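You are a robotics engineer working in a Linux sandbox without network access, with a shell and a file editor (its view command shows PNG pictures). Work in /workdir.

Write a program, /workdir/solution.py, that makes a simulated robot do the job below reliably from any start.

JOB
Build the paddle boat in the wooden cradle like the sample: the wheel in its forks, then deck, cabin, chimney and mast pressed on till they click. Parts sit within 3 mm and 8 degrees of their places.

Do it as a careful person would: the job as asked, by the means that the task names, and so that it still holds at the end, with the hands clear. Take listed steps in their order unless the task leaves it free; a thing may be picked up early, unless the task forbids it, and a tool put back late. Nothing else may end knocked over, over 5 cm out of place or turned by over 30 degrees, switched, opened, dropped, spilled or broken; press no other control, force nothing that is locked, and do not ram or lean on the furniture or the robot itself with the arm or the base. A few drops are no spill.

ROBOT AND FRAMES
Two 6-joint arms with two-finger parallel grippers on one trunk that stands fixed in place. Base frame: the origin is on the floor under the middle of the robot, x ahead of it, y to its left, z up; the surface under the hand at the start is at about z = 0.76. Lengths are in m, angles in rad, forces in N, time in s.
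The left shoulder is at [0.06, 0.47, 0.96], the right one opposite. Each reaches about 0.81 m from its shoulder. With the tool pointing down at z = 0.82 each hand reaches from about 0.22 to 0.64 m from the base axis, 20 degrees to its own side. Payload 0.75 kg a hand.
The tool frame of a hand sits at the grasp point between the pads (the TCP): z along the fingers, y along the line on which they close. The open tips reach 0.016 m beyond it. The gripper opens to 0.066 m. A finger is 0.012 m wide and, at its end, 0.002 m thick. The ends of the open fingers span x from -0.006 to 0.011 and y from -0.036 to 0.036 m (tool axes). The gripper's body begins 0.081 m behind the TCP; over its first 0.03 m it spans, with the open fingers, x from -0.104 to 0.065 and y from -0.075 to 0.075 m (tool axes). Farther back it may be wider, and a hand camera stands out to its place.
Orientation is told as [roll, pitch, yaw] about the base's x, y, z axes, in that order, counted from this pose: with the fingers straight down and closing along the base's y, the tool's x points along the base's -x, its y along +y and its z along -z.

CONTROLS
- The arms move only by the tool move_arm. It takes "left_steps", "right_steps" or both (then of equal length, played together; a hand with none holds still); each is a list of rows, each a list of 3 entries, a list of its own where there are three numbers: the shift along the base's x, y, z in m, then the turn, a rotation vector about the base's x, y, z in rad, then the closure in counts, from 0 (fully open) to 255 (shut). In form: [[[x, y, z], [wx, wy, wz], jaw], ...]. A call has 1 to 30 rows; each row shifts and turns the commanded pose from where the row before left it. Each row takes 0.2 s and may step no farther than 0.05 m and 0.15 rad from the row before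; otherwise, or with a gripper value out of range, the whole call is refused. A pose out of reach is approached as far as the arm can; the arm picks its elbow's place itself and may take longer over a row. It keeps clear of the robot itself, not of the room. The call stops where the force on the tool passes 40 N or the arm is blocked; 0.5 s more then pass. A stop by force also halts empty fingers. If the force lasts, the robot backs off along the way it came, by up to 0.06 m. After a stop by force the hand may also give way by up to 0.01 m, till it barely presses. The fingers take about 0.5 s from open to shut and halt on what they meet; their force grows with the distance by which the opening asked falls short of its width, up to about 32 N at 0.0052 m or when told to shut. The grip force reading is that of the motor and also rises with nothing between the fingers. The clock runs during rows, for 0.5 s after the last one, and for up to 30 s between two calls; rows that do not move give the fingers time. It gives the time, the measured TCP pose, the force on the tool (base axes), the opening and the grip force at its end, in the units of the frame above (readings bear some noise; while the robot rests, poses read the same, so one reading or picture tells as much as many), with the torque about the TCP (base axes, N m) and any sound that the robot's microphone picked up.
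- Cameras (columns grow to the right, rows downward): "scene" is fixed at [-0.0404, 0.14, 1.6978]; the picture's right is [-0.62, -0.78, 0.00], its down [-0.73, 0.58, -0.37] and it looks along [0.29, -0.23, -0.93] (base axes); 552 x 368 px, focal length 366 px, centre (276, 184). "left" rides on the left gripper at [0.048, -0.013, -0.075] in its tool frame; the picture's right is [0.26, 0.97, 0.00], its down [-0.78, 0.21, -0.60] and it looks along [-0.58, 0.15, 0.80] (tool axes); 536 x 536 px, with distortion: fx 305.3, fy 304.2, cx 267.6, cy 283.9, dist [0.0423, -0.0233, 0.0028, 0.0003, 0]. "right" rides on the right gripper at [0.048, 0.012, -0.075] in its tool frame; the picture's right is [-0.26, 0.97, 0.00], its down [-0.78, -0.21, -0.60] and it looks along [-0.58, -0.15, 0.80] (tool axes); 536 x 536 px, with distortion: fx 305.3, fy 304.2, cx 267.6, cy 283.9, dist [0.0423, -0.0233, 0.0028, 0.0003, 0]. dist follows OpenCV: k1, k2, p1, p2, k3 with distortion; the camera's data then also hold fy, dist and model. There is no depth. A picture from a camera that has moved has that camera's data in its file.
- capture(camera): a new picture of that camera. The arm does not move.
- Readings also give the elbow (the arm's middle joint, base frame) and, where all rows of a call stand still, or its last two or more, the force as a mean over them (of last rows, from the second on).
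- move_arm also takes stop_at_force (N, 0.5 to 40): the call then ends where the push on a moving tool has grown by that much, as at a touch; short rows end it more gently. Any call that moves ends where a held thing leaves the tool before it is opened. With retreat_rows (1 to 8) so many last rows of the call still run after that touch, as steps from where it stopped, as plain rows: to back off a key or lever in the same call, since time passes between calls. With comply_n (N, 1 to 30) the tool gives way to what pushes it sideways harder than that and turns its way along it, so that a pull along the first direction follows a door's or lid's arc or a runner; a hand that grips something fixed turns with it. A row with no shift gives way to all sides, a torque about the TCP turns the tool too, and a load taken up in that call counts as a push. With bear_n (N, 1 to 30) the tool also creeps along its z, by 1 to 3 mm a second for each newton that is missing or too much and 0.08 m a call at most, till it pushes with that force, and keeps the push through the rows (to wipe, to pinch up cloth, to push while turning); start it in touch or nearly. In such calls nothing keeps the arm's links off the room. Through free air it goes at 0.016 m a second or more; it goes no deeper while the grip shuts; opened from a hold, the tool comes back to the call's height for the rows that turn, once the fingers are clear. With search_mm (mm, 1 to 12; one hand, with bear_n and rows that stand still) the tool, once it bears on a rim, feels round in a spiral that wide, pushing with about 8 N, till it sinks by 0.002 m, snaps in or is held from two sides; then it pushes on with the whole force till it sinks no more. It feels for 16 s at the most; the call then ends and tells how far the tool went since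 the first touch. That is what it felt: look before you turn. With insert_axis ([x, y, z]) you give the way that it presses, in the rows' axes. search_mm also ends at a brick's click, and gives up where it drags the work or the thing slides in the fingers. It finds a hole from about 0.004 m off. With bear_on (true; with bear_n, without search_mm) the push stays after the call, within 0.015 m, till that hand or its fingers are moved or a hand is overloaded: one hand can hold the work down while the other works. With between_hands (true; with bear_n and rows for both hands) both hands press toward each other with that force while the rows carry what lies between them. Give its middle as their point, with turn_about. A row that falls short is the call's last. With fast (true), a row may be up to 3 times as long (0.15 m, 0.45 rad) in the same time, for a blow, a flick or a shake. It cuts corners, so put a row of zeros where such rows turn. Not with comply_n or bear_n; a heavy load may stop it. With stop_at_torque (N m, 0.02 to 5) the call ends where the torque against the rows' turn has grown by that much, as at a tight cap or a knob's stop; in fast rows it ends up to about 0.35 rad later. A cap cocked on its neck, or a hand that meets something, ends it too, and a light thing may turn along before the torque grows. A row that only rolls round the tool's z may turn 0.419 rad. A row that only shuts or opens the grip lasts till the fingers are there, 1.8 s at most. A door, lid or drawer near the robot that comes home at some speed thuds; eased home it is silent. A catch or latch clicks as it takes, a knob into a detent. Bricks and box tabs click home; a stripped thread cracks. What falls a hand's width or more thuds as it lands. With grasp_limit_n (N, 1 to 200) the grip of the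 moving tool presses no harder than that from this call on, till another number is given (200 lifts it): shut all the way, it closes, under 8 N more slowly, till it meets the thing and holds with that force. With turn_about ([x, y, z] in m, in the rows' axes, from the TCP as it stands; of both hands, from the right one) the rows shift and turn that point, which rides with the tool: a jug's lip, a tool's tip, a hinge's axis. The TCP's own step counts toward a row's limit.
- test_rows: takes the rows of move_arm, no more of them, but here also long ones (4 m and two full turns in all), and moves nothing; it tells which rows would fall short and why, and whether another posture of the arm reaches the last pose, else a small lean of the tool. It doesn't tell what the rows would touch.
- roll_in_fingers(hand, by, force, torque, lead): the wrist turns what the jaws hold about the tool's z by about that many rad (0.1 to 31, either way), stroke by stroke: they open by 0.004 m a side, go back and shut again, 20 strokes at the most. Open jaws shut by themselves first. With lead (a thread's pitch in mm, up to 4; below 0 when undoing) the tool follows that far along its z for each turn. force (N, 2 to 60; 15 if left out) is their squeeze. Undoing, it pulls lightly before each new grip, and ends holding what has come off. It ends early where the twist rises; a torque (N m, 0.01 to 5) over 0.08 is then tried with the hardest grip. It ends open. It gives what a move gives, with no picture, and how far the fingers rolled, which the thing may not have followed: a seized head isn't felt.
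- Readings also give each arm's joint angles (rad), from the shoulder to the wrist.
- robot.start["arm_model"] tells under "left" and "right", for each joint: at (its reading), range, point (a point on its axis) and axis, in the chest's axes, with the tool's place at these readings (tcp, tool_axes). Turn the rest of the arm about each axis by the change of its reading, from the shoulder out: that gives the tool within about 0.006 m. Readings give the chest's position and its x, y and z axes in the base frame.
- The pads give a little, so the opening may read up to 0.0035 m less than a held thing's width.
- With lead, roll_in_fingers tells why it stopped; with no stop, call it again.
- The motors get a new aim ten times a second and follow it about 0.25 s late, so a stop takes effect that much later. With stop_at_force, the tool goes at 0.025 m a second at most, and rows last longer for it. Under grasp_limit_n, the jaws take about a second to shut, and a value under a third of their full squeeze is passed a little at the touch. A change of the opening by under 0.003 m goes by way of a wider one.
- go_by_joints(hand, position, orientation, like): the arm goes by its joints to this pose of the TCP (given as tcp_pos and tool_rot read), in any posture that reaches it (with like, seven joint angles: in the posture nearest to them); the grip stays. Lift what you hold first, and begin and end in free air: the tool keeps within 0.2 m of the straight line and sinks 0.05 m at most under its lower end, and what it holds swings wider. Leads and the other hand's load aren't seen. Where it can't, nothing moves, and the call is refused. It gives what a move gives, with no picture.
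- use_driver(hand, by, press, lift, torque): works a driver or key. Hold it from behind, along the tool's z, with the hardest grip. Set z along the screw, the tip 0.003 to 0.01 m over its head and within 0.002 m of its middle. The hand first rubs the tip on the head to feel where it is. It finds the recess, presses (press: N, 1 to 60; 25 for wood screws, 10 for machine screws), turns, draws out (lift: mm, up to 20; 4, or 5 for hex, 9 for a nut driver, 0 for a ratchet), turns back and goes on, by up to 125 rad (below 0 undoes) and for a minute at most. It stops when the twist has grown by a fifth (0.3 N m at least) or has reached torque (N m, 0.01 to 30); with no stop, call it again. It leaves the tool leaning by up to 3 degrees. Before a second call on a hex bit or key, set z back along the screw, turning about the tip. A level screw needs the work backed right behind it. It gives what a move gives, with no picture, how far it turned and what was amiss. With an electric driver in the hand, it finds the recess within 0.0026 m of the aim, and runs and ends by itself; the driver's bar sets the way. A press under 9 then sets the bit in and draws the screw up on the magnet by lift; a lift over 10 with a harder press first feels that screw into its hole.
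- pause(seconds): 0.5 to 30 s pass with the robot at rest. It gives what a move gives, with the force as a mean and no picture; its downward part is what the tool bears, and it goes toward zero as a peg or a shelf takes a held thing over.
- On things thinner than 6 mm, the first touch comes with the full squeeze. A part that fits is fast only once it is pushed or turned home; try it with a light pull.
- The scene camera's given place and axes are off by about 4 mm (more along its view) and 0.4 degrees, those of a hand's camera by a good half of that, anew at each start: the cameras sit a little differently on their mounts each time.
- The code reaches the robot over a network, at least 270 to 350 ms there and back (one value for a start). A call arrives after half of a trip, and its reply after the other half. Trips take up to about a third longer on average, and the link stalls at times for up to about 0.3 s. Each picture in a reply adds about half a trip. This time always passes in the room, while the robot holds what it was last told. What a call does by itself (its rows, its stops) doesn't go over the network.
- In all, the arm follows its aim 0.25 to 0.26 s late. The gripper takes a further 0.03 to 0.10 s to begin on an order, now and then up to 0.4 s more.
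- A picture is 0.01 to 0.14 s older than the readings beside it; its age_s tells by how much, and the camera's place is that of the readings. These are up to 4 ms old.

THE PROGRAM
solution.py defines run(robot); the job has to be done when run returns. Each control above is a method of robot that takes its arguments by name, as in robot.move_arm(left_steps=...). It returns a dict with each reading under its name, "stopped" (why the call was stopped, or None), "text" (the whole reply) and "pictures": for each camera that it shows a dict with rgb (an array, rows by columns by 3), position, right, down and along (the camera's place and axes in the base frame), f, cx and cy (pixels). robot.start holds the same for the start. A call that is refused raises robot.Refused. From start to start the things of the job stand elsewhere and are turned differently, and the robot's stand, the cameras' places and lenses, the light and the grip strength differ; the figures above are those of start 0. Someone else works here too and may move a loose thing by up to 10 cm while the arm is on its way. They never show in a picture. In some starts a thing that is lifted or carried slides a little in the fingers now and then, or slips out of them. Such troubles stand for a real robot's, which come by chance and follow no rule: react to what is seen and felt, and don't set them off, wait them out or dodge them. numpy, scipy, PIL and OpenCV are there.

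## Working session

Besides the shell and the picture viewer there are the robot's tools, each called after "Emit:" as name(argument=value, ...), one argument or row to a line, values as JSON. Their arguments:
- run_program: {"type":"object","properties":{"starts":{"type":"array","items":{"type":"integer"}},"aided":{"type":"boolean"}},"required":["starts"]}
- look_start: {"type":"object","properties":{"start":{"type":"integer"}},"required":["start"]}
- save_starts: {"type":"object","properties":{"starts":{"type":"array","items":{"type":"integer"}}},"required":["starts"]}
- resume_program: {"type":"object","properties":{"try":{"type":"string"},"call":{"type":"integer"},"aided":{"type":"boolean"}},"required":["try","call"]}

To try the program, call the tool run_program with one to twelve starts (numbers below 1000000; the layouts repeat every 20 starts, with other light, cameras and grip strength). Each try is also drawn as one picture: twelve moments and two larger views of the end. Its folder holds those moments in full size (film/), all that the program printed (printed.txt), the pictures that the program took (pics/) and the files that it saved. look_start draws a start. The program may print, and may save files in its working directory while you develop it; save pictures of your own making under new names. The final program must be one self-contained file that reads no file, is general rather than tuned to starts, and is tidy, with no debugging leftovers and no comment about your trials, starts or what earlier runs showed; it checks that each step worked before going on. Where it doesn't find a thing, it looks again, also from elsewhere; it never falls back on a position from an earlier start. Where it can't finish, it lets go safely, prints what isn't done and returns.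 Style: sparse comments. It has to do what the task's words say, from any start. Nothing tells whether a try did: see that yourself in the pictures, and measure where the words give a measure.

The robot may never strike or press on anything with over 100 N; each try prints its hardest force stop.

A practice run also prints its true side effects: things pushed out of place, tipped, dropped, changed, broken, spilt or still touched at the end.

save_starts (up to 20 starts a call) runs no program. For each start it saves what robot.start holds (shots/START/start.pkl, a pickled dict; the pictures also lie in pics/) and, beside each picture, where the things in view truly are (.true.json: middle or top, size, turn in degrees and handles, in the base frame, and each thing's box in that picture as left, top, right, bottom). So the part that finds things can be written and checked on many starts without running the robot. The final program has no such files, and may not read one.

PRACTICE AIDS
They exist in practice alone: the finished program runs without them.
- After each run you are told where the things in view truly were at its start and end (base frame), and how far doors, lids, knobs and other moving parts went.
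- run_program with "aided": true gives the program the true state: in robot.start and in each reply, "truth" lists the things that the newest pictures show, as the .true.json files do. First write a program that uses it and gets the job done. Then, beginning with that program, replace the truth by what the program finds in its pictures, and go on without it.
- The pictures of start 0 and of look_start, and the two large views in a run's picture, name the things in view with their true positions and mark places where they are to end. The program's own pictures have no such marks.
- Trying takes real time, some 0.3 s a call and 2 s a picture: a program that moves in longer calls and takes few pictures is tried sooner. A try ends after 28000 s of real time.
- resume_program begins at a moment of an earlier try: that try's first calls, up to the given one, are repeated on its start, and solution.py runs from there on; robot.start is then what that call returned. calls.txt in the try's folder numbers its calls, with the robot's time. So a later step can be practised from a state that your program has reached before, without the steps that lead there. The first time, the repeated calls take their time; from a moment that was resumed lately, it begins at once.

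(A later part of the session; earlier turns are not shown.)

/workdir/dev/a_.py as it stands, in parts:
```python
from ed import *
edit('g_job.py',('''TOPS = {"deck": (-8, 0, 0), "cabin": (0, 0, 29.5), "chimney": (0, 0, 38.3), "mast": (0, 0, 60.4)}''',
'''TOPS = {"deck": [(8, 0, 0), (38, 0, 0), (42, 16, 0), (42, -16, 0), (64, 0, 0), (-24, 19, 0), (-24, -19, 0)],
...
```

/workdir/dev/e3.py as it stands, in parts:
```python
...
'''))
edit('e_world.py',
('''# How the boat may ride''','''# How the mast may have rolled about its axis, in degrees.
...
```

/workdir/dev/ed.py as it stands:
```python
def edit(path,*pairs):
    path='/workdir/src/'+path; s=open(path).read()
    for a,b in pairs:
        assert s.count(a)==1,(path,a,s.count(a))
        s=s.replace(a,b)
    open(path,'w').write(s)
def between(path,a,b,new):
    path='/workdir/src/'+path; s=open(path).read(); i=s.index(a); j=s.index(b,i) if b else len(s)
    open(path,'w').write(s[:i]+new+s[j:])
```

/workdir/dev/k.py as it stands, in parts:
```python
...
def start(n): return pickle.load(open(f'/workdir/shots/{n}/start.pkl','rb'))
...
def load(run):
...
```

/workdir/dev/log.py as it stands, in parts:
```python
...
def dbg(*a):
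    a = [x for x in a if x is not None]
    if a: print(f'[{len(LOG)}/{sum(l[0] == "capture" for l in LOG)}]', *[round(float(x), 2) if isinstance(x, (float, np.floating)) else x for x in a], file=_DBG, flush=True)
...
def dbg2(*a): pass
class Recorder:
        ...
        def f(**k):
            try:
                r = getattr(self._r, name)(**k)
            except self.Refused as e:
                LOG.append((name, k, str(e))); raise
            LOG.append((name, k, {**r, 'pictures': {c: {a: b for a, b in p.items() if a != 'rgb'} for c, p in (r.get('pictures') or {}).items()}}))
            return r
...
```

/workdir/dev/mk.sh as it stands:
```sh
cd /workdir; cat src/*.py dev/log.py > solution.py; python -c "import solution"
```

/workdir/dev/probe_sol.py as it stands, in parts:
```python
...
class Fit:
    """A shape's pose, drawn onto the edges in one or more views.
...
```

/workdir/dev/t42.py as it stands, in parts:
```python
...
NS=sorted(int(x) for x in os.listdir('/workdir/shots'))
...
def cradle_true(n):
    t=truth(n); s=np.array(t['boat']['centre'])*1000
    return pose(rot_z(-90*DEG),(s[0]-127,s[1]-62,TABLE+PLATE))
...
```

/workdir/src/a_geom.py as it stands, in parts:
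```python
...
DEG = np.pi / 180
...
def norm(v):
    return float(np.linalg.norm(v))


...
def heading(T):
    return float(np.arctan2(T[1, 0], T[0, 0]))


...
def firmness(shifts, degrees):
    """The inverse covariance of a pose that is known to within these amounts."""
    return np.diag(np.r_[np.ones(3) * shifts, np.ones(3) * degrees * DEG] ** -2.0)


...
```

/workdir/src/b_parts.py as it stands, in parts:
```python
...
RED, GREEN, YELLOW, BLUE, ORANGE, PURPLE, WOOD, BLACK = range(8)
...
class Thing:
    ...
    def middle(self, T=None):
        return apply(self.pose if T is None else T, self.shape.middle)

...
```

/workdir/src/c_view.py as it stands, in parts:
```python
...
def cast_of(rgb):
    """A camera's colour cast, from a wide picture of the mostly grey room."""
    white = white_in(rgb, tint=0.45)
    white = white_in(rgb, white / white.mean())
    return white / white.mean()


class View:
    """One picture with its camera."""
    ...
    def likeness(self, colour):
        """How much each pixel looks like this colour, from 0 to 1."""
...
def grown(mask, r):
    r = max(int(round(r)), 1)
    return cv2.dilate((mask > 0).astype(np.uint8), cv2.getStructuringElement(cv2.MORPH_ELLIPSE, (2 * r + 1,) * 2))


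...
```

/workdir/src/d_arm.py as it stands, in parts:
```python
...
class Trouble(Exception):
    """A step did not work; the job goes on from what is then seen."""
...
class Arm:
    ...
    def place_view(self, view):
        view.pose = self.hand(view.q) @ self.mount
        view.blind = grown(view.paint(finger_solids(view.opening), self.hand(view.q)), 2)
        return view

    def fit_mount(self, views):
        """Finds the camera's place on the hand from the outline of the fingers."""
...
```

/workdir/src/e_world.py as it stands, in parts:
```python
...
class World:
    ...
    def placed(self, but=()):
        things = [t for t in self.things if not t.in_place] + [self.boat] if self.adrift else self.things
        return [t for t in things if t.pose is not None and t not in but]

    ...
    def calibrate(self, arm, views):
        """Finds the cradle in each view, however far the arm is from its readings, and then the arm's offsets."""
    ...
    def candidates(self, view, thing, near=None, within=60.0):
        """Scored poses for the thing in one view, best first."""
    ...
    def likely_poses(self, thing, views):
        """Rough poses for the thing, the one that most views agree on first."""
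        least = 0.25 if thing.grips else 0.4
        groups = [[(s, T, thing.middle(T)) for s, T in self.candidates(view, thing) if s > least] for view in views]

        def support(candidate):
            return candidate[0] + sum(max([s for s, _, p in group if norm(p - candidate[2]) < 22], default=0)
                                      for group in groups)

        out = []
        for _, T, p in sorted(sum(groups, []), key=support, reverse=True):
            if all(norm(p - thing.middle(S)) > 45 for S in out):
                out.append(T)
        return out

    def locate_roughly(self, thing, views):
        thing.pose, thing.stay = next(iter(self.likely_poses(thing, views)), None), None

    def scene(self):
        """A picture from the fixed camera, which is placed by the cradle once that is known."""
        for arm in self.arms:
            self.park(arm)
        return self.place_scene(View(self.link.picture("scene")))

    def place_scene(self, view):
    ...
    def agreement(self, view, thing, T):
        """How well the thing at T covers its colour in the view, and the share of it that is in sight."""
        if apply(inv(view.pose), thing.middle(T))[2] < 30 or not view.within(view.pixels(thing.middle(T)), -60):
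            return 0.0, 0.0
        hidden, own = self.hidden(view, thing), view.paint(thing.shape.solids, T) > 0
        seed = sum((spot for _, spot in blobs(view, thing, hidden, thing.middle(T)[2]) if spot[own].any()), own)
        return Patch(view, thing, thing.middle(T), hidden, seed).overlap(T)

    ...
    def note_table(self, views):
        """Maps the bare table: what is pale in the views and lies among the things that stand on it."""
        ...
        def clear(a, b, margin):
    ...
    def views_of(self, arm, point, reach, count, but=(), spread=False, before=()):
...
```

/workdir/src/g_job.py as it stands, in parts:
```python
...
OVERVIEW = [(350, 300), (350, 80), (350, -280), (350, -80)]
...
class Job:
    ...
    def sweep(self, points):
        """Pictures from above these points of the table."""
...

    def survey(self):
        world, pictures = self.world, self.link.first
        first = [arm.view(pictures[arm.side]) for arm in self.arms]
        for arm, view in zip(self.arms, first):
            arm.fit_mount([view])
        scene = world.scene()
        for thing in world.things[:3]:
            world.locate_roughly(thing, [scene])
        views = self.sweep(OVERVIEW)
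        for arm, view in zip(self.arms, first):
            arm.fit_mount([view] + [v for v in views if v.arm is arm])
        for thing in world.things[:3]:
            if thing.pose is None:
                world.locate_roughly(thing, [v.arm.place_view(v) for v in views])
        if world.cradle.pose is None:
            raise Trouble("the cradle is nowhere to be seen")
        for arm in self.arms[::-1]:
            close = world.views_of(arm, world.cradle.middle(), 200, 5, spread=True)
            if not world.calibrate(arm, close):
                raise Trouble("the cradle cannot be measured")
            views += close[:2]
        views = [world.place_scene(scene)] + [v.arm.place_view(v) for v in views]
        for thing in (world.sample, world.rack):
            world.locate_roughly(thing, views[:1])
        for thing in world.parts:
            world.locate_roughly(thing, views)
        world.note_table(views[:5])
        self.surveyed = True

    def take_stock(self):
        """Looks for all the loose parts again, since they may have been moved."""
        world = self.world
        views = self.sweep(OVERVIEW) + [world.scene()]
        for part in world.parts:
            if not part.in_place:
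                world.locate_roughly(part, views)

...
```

```bash
cd /workdir/dev && cat > t45.py <<'E'
import pickle,numpy as np
np.set_printoptions(precision=2,suppress=True,linewidth=200)
R=sum((pickle.load(open(f'/tmp/t44_{i}.pkl','rb')) for i in(0,1)),[])
for name,at in(('sample',(127,62)),('cradle',(0,0)),('rack',(45,-240))):
    rs=[r for r in R if r[1]==name]; ok=lambda r:np.hypot(r[7]-at[0],r[8]-at[1])<40
    if name=='rack':
        print(name,'top right',sum(ok(r) for r in rs if r[2]==0),'top wrong',[(r[0],np.round(r[3:9],1).tolist()) for r in rs if r[2]==0 and not ok(r)][:24])
        print(np.percentile([r[3:7] for r in rs if ok(r) and r[2]==0],[0,2,10,50,100],axis=0).T)
        w=[r[3:7] for r in rs if not ok(r)]
        if w: print(len(w),np.percentile(w,[0,50,90,98,100],axis=0).T)
    for key in('r[3]','r[3]+r[4]','r[3]+2*r[4]','r[6]'):
        best=[max([r for r in rs if r[0]==n],key=eval('lambda r:'+key)) for n in set(r[0] for r in rs)]
        print(name,key,sum(map(ok,best)),len(best),'wrong:',[(r[0],round(r[3],2),round(r[4],2)) for r in best if not ok(r)][:6])
    print([(r[0],round(r[3],2),round(r[4],2),bool(ok(r))) for r in rs if 7000<r[0]<7100 and r[2]==0])
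E
python t45.py
```

```text
sample r[3] 200 202 wrong: [(8048, 0.42, 0.2), (8165, 0.47, 0.26)]
sample r[3]+r[4] 200 202 wrong: [(8048, 0.42, 0.2), (8165, 0.47, 0.26)]
sample r[3]+2*r[4] 200 202 wrong: [(8048, 0.42, 0.2), (8165, 0.47, 0.26)]
sample r[6] 200 202 wrong: [(8048, 0.42, 0.2), (8165, 0.47, 0.26)]
[(7016, 0.62, 0.86, True), (7010, 0.76, 0.9, True), (7012, 0.7, 0.83, True), (7014, 0.54, 0.84, True), (7016, 0.62, 0.83, True), (7018, 0.62, 0.87, True), (7011, 0.42, 0.77, True), (7013, 0.59, 0.85, True), (7015, 0.6, 0.84, True), (7017, 0.76, 0.94, True), (7019, 0.6, 0.88, True)]
cradle r[3] 209 209 wrong: []
cradle r[3]+r[4] 209 209 wrong: []
cradle r[3]+2*r[4] 209 209 wrong: []
cradle r[6] 209 209 wrong: []
[(7016, 0.94, 0.92, True), (7010, 0.94, 0.96, True), (7012, 0.95, 0.99, True), (7014, 0.91, 0.93, True), (7016, 0.94, 0.98, True), (7018, 0.89, 0.94, True), (7011, 0.91, 0.89, True), (7013, 0.95, 0.96, True), (7015, 0.92, 0.97, True), (7017, 0.93, 0.93, True), (7019, 0.86, 0.97, True)]
rack top right 201 top wrong [(10, [0.6, 0.5, 61.0, 28.9, 141.5, 55.4]), (8010, [0.6, 0.5, 61.0, 35.9, 135.7, 56.3]), (8034, [0.6, 0.5, 70.0, 16.1, 117.4, 42.6]), (8090, [0.6, 0.6, 78.0, 35.3, 142.1, 64.4]), (8094, [0.6, 0.5, 62.0, 20.2, 130.1, 49.5]), (8011, [0.6, 0.8, 103.0, 74.5, 142.8, 44.8]), (8045, [0.6, 0.5, 77.0, 11.0, 136.1, 34.8]), (8091, [0.5, 0.7, 103.0, 48.1, 143.5, 63.5]), (8171, [0.5, 0.2, 26.0, -35.4, 340.7, 240.2])]
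[[  0.54   0.66   0.82   0.9    0.98]
 [  0.31   0.38   0.55   0.91   1.  ]
 [ 40.    47.    73.   114.   159.  ]
 [-26.17  -0.52  29.28 112.33 135.62]]
550 [[  0.4    0.53   0.64   0.67   0.7 ]
 [  0.17   0.52   0.66   0.75   0.82]
 [ 26.    69.5   94.   108.02 126.  ]
 [-36.88  25.55  46.47  60.71  81.88]]
rack r[3] 200 209 wrong: [(10, 0.65, 0.54), (8010, 0.6, 0.55), (8011, 0.58, 0.76), (8034, 0.64, 0.54), (8045, 0.57, 0.51), (8090, 0.6, 0.6)]
rack r[3]+r[4] 193 209 wrong: [(10, 0.65, 0.58), (13, 0.55, 0.82), (8010, 0.59, 0.6), (8011, 0.58, 0.76), (8034, 0.64, 0.54), (8050, 0.62, 0.56)]
rack r[3]+2*r[4] 192 209 wrong: [(10, 0.65, 0.58), (13, 0.55, 0.82), (8010, 0.59, 0.6), (8011, 0.58, 0.76), (8034, 0.64, 0.54), (8050, 0.62, 0.56)]
rack r[6] 183 209 wrong: [(8, 0.53, 0.68), (10, 0.65, 0.54), (13, 0.55, 0.78), (8010, 0.59, 0.6), (8011, 0.58, 0.76), (8034, 0.63, 0.54)]
[(7016, 0.9, 0.92, True), (7010, 0.9, 0.88, True), (7012, 0.91, 0.99, True), (7014, 0.89, 0.99, True), (7016, 0.89, 0.99, True), (7018, 0.92, 0.94, True), (7011, 0.83, 0.98, True), (7013, 0.93, 0.85, True), (7015, 0.9, 0.99, True), (7017, 0.85, 0.82, True), (7019, 0.88, 0.85, True)]
```

```bash
cd /workdir/dev && cat > e2.py <<'E'
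from ed import *
edit('e_world.py',
('''        least = 0.25 if thing.grips else 0.4
        groups = [[(s, T, thing.middle(T)) for s, T in self.candidates(view, thing) if s > least] for view in views]
''','''        groups = [[(s, T, thing.middle(T)) for s, T in self.candidates(view, thing) if s > 0.25] for view in views]
'''),
('''    def scene(self):
''','''    def locate_fixture(self, thing, views):
        """Finds the sample, cradle or rack by its colours and edges; the first view is the best placed."""
        found = []
        for view in views:
            for score, T in self.candidates(view, thing)[:4]:
                fit = Fit([view], thing.shape, T, firmness(5, 3), (8, 5, 3, 2))
                worth = (score + fit.share) * self.agreement(view, thing, T)[1] * (1.3 if view is views[0] else 1)
                in_vain = sum(norm(thing.middle(T) - thing.middle(S)) < 60 for S in thing.dead_ends)
                dbg2("   ", thing.name, views.index(view), np.round(thing.middle(T)[:2]), round(heading(T) / DEG), score, fit.share, worth)
                if score > 0.3 and fit.share > 0.45:
                    found.append((worth * 0.7 ** in_vain, T))
        thing.pose, thing.stay = max(found, key=lambda t: t[0], default=(0, None))[1], None
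        dbg(" ", thing.name, thing.pose is not None and (np.round(thing.middle()[:2]), round(heading(thing.pose) / DEG)))

    def scene(self):
'''))
between('g_job.py','    def survey(self):','    def take_stock','''    def survey(self):
        world, cradle = self.world, self.world.cradle
        world.stays.clear()
        first = [arm.view(self.link.first[arm.side]) for arm in self.arms]
        for arm, view in zip(self.arms, first):
            arm.fit_mount([view])
        scene = world.scene()
        for thing in world.things[:3]:
            world.locate_fixture(thing, [scene])
        views = self.sweep(OVERVIEW)
        for arm, view in zip(self.arms, first):
            arm.fit_mount([view] + [v for v in views if v.arm is arm])
        for thing in (world.sample, cradle):
            world.locate_fixture(thing, [scene] + [v.arm.place_view(v) for v in views])
        if cradle.pose is None:
            raise Trouble("the cradle is nowhere to be seen")
        for arm in self.arms[::-1]:
            close = world.views_of(arm, cradle.middle(), 200, 5, spread=True)
            if not world.calibrate(arm, close):
                cradle.dead_ends.append(cradle.pose)
                raise Trouble("the cradle cannot be measured")
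            views += close[:2]
        views = [world.place_scene(scene)] + [v.arm.place_view(v) for v in views]
        for thing in (world.sample, world.rack):
            world.locate_fixture(thing, views[:5])
        for thing in world.parts:
            world.locate_roughly(thing, views)
        world.note_table(views[:5])
        self.surveyed = True

''')
E
python e2.py; cat > t46.py <<'E'
from t42 import *
def pic(f,cast=None):
    d=json.load(open(f[:-4]+'.json')); d['rgb']=np.ascontiguousarray(cv2.imread(f)[...,::-1]); d['cast']=cast_of(d['rgb']) if cast is None else cast; return d
for d in sorted(glob.glob('/workdir/runs/061*'))[int(sys.argv[1])::2]:
    n=int(d[-4:]); C=cradle_true(n%20)
    fs=sorted(glob.glob(d+'/pics/*.png'))[3:8]
    vs=[View(pic(f,pic(d+'/pics/000_'+f.split('_')[-1])['cast'])) for f in fs]
    for v in vs[1:]: v.blind=grown((v.likeness(BLACK)>0.5)&(np.arange(536)[:,None]>150),2)
    for name,views in(('all',vs),('hands',[copy.copy(vs[0])]+vs[1:])):
        if name=='hands': views[0].blind=np.ones_like(views[0].blind)
        W=World(None,[]); t0=time.process_time(); out=[]
        for t in W.things[:3]:
            W.locate_fixture(t,views)
            out.append(t.pose is not None and (np.round((t.middle()-C[:3,3])[:2]).tolist(),round(heading(t.pose)/DEG)))
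        print(n,name,out,round(time.process_time()-t0))
E
python t46.py 0 > /tmp/a.txt & python t46.py 1 > /tmp/b.txt; wait; cat /tmp/a.txt /tmp/b.txt; cat log.py | sed -n 1,140p
```

```text
7010 all [([118.0, 62.0], -90), ([-9.0, -0.0], 90), ([34.0, -239.0], 0)] 16
7010 hands [([120.0, 71.0], -90), ([-5.0, 9.0], 90), ([36.0, -233.0], 0)] 15
7012 all [([118.0, 67.0], -90), ([-11.0, 0.0], 90), ([35.0, -237.0], 0)] 22
7012 hands [([136.0, 69.0], -93), ([8.0, -1.0], 90), ([52.0, -234.0], 0)] 17
7014 all [([120.0, 62.0], -90), ([-9.0, -2.0], 90), ([37.0, -239.0], 0)] 17
7014 hands [([135.0, 50.0], -96), ([-17.0, -18.0], 96), ([40.0, -262.0], 0)] 11
7016 all [([129.0, 75.0], -90), ([-2.0, 10.0], 90), ([43.0, -228.0], 0)] 23
7016 hands [([127.0, 67.0], -90), ([4.0, 4.0], 90), ([65.0, -234.0], 6)] 18
7018 all [([136.0, 65.0], -96), ([6.0, -1.0], 90), ([51.0, -238.0], 0)] 22
7018 hands [([122.0, 73.0], -90), ([5.0, 5.0], 93), ([39.0, -233.0], 0)] 16
7011 all [([128.0, 64.0], -90), ([-2.0, -3.0], 90), ([45.0, -238.0], 3)] 17
7011 hands [([140.0, 50.0], -90), ([6.0, -17.0], 90), ([46.0, -271.0], -3)] 15
7013 all [([129.0, 58.0], -90), ([1.0, -6.0], 90), ([45.0, -246.0], 0)] 24
7013 hands [([119.0, 52.0], -87), ([-2.0, -19.0], 93), ([54.0, -251.0], 3)] 20
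7015 all [([127.0, 73.0], -90), ([-1.0, 7.0], 90), ([44.0, -230.0], 0)] 25
7015 hands [([131.0, 76.0], -87), ([10.0, 6.0], 90), ([65.0, -234.0], 3)] 17
7017 all [([130.0, 63.0], -90), ([3.0, 3.0], 90), ([48.0, -239.0], -3)] 22
7017 hands [([133.0, 66.0], -90), ([5.0, -3.0], 96), ([35.0, -239.0], 0)] 17
7019 all [([126.0, 60.0], -90), ([-1.0, -3.0], 90), ([44.0, -240.0], 0)] 22
7019 hands [([110.0, 63.0], -90), ([-15.0, 6.0], 90), ([26.0, -232.0], 0)] 16


# ---- dev logging
import pickle as _pickle, time as _time, traceback as _tb
np.set_printoptions(precision=2, suppress=True, linewidth=200)
LOG = []
import io as _io
_DBG = _io.StringIO()
NOTES = []
def note(kind, **k):
    NOTES.append(dict(kind=kind, at=len(LOG), **k))
def dbg(*a):
    a = [x for x in a if x is not None]
    if a: print(f'[{len(LOG)}/{sum(l[0] == "capture" for l in LOG)}]', *[round(float(x), 2) if isinstance(x, (float, np.floating)) else x for x in a], file=_DBG, flush=True)
def mmdeg(g): return np.round(g / [1, 1, 1, DEG, DEG, DEG], 1)
def dbg2(*a): pass
class Recorder:
    def __init__(self, robot):
        self._r, self.start, self.Refused = robot, robot.start, robot.Refused
    def __getattr__(self, name):
        def f(**k):
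            try:
                r = getattr(self._r, name)(**k)
            except self.Refused as e:
                LOG.append((name, k, str(e))); raise
            LOG.append((name, k, {**r, 'pictures': {c: {a: b for a, b in p.items() if a != 'rgb'} for c, p in (r.get('pictures') or {}).items()}}))
            return r
        return f
_send = Arm.send
def _logged_send(self, aims, **o):
    q0, a0 = self.q, self.aim
    out = _send(self, aims, **o)
    note('send', side=self.side, q0=q0, aim0=a0, aims=aims, q=self.q, held=self.held and self.held.name, options=o)
    return out
Arm.send = _logged_send
_run = run
def run(robot):
    t = _time.time()
    try:
        rec = Recorder(robot); _run(rec)
    except BaseException:
        _tb.print_exc(file=__import__('sys').stdout)
    finally:
        if type(robot).__name__ != 'Replay':
            _pickle.dump(dict(start=rec.start, first=robot.start, log=LOG, notes=NOTES), open('log.pkl', 'wb'))
        open('dbg.txt', 'w').write(_DBG.getvalue())
        print('calls', len(LOG), 'pictures', sum(l[0] == 'capture' for l in LOG), 'real', round(_time.time() - t), 'cpu', round(_time.process_time()))
_JOB = []
_ji = Job.__init__
def _job_init(self, robot):
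    _ji(self, robot); _JOB.append(self)
Job.__init__ = _job_init
def _npic(): return sum(l[0] == 'capture' for l in LOG)
def _snapshot():
    W = _JOB[-1].world
    return dict(things={t.name: (t.pose, t.stay is not None, t.in_place) for t in W.things}, boat=W.boat and W.boat.pose,
                boat_parts=W.boat and W.boat.colours, table=W.table, uncluttered=W.uncluttered, feet=W.feet, snaps=W.link.snaps, pops=W.link.pops, pressed=_JOB[-1].pressed, skew=_JOB[-1].skew, adrift=W.adrift, clicked={t.name: t.clicked for t in W.things}, surveyed=_JOB[-1].surveyed,
                stays=[(st.pose, st.anchor, st.firm, [(a.side, q, se, w) for a, q, se, w in st.sights], next(('boat' if t is W.boat else t.name for t in W.things + [W.boat] if t and t.stay is st), None)) for st in W.stays],
                arms={a.side: dict(offsets=a.offsets, tool=a.tool, mount=a.mount, grip=a.grip, taken=a.taken, held=a.held and a.held.name, aim=a.aim, jaw=a.jaw) for a in W.arms})
_pic = Link.picture
def _logged_picture(self, camera):
    note('state', n=_npic(), **_snapshot())
    p = _pic(self, camera); p['n'] = _npic() - 1
    return p
Link.picture = _logged_picture
_vi = View.__init__
def _view_init(self, p):
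    _vi(self, p); self.n = p.get('n', -1)
View.__init__ = _view_init
_fi = Fit.__init__
def _name(shape):
    W = _JOB[-1].world
    return 'boat' if W.boat and W.boat.shape is shape else next((t.name for t in W.things if t.shape is shape), None)
def _fit_init(self, views, shape, T, firm, reaches=(8, 5, 3, 2), others=()):
    _fi(self, views, shape, T, firm, reaches, others)
    note('fit', caller=__import__('sys')._getframe(1).f_code.co_name, name=_name(shape), views=[(v.n, v.pose) for v in views], start=T, firm=firm,
         reaches=reaches, others=[(_name(s), S) for s, S in others], pose=self.pose, share=self.share, count=self.count, inner=self.inner,
         boat_parts=_JOB[-1].world.boat and _JOB[-1].world.boat.colours)
Fit.__init__ = _fit_init
_tr = Trouble.__init__
def _trouble_init(self, *a):
    _tr(self, *a)
    dbg('!!', *a)
    if _JOB: note('trouble', why=a, n=_npic(), stack=_tb.format_stack(limit=6), **_snapshot())
Trouble.__init__ = _trouble_init
_step = Job.step
def _logged_step(self):
    note('step', n=_npic(), **_snapshot())
    return _step(self)
Job.step = _logged_step
def revive(job, s):
    W = job.world; W.table = s['table']; W.uncluttered = s.get('uncluttered', np.full(s['table'].shape, 30.)); W.feet = s['feet']; W.link.snaps = s.get('snaps', s.get('latched')); W.link.pops = s.get('pops', 0); job.pressed = s.get('pressed'); job.skew = s.get('skew', 0.0); job.surveyed = s['surveyed']
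    for t in W.things: t.pose, _, t.in_place = s['things'][t.name]; t.clicked = s.get('clicked', {}).get(t.name, t.in_place)
    if s['boat'] is not None: W.grow_boat(s['boat']); W.boat.in_place = not s.get('adrift')
    W.stays = []
    for P, A, firm, sights, name in s['stays']:
        st = Stay(A, firm); st.pose = P; st.sights = [(W.arms[a == 'right'], q, se, w) for a, q, se, w in sights]; W.stays.append(st)
        for t in W.things + [W.boat]:
            if t and ('boat' if t is W.boat else t.name) == name: t.stay = st
    for a in W.arms:
        for k, v in s['arms'][a.side].items(): setattr(a, k, v)
        a.held = next((p for p in W.parts if p.name == a.held), None)
def resume_from(run_name, at, then=None):
    def _run2(robot):
        L = _pickle.load(open('/workdir/runs/' + run_name + '/log.pkl', 'rb'))
        now, robot.start = robot.start, L['start']
        job = Job(robot); job.link.reading = now
        revive(job, next(x for x in L['notes'] if x['kind'] in ('step', 'state') and x['at'] == at))
        (then or Job.build)(job)
    globals()['_run'] = _run2
def inject(p, most=9):
    """False alarms in the program's own checks, to exercise the recovery paths."""
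    import os, zlib
    st = dict(n=0, rng=None, again=None)
    def hit(kind, job, w=1.0):
        if st['rng'] is None:
            st['rng'] = np.random.default_rng(zlib.crc32(job.link.robot.start['pictures']['scene']['rgb'].tobytes()) + int(_time.time()) // 3600)
        chance = 0.6 if st['again'] == kind else p * w
        if st['n'] < most and st['rng'].random() < chance:
            st['n'] += 1; st['again'] = kind; dbg('## inject', kind); return True
        if st['again'] == kind: st['again'] = None
        return False
    _close, _check, _confirm, _inspect = Job.close_on, Job.check_grip, Job.confirm, Job.inspect
    def close_on(self, way, part, T, held, pressing=False):
        if hit('miss ' + part.name, self, 1.5):
            raise self.missed(part, way, f'(injected) something keeps the fingers from the {part.name}')
        return _close(self, way, part, T, held, pressing)
    def check_grip(self, arm, views=None):
        if hit('grip ' + arm.held.name, self, 0.25): raise Trouble(f'(injected) the {arm.held.name} is not in the fingers as it was')
        return _check(self, arm, views)
    def inspect(self, part):
        return not hit('inspect ' + part.name, self, 0.3) and _inspect(self, part)
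    Job.close_on, Job.check_grip, Job.inspect = close_on, check_grip, inspect
def skew_mast(angles):
    """Fits the mast turned on purpose, to exercise turn_mast."""
    import zlib
    st = {}
    _carry, _check = Job.carry_out, Job.check_fit
    def carry_out(self, part, aside=False):
        if part is self.world.mast and not aside and 'home' not in st:
```

```bash
cd /workdir/dev && cat > t47.py <<'E'
from t42 import *
rows=[]
for n in NS:
    if n<100: continue
    S=start(n)
    for c in('scene','left','right'):
        r=np.asarray(S['pictures'][c]['rgb'])[...,:3].astype(np.float32); g=r.mean(2)
        hp=g-cv2.GaussianBlur(g,(0,0),1.5); ok=(g>20)&(g<245)
        gx=np.hypot(cv2.Sobel(g,-1,1,0),cv2.Sobel(g,-1,0,1)); b=cv2.GaussianBlur(g,(0,0),2); gb=np.hypot(cv2.Sobel(b,-1,1,0),cv2.Sobel(b,-1,0,1))
        cast=cast_of(r); hsv=cv2.cvtColor((r/cast/255).astype(np.float32),cv2.COLOR_RGB2HSV)
        rows.append((n,c,np.median(abs(hp[ok])),np.percentile(gx,99.5)/np.percentile(gb,99.5),(r.max(2)>253).mean(),np.percentile(g,90),cast[0]/cast[2],np.percentile(g,3),S['pictures'][c]['f']))
for cs in(('scene',),('left','right')):
  rs=[r for r in rows if r[1] in cs]
  for k,name in enumerate(['noise','sharp','clip','bright','warm','black','f']):
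    o=sorted(rs,key=lambda r:r[2+k]); f=lambda r:f'{r[0]}{r[1][0]}:{r[2+k]:.2f}'
    print(cs[0],name,[f(r) for r in o[:4]],'med %.2f'%o[len(o)//2][2+k],[f(r) for r in o[-4:]])
E
python t47.py; cd ..; sh dev/mk.sh; tail -3 solution.py
```

```text
scene noise ['8052s:0.66', '8005s:0.66', '8113s:0.68', '8015s:0.68'] med 0.78 ['8130s:0.93', '8080s:0.97', '8174s:1.01', '8048s:1.02']
scene sharp ['8022s:2.20', '8154s:2.23', '8014s:2.27', '8140s:2.28'] med 2.68 ['8047s:3.23', '8072s:3.25', '8049s:3.25', '8173s:3.31']
scene clip ['8001s:0.00', '8005s:0.00', '8015s:0.00', '8028s:0.00'] med 0.00 ['8155s:0.13', '7016s:0.19', '8048s:0.24', '8174s:0.24']
scene bright ['8073s:160.33', '8074s:172.33', '8015s:175.33', '8126s:175.33'] med 208.33 ['8080s:248.00', '8155s:250.00', '8048s:255.00', '8174s:255.00']
scene warm ['8141s:0.81', '8053s:0.86', '8147s:0.88', '8055s:0.89'] med 1.03 ['8010s:1.13', '8120s:1.13', '8119s:1.14', '7016s:1.47']
scene black ['8037s:10.33', '8081s:11.00', '8179s:11.33', '8161s:11.67'] med 22.33 ['8142s:36.00', '8155s:36.33', '8048s:43.67', '8174s:49.00']
scene f ['8171s:337.30', '8112s:359.50', '8038s:360.80', '8147s:362.40'] med 505.50 ['8173s:505.50', '8176s:505.50', '8177s:505.50', '8178s:505.50']
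left noise ['8140r:0.64', '8134r:0.65', '8066r:0.66', '8121r:0.66'] med 0.77 ['8162l:1.02', '8048l:1.05', '8076l:1.14', '8042l:1.22']
left sharp ['8170r:1.65', '8067l:1.66', '8092l:1.66', '8021r:1.69'] med 2.11 ['8159r:2.58', '8060l:2.60', '8003r:2.67', '8058r:2.67']
left clip ['7016l:0.00', '8002l:0.00', '8002r:0.00', '8003l:0.00'] med 0.00 ['8139l:0.17', '8026l:0.23', '8042l:0.24', '8076l:0.31']
left bright ['8146l:160.00', '8039l:164.67', '8048r:165.33', '8098l:166.00'] med 205.33 ['8138r:253.67', '8093r:254.33', '8042l:254.67', '8076l:254.67']
left warm ['8029l:0.90', '8139l:0.91', '8068l:0.92', '8095r:0.92'] med 1.03 ['8142l:1.16', '8059r:1.16', '8159l:1.18', '8128r:1.21']
left black ['8090l:9.33', '8050l:10.33', '8039l:11.00', '8098l:11.00'] med 19.33 ['8130r:32.67', '7016r:33.00', '8089r:33.00', '8138r:33.67']
left f ['7016l:305.30', '7016r:305.30', '8001l:305.30', '8001r:305.30'] med 305.30 ['8178l:305.30', '8178r:305.30', '8179l:305.30', '8179r:305.30']
        if part is self.world.mast and 'home' in st: part.home = st['home']
        return _check(self, arm, part)
    Job.carry_out, Job.check_fit = carry_out, check_fit
```

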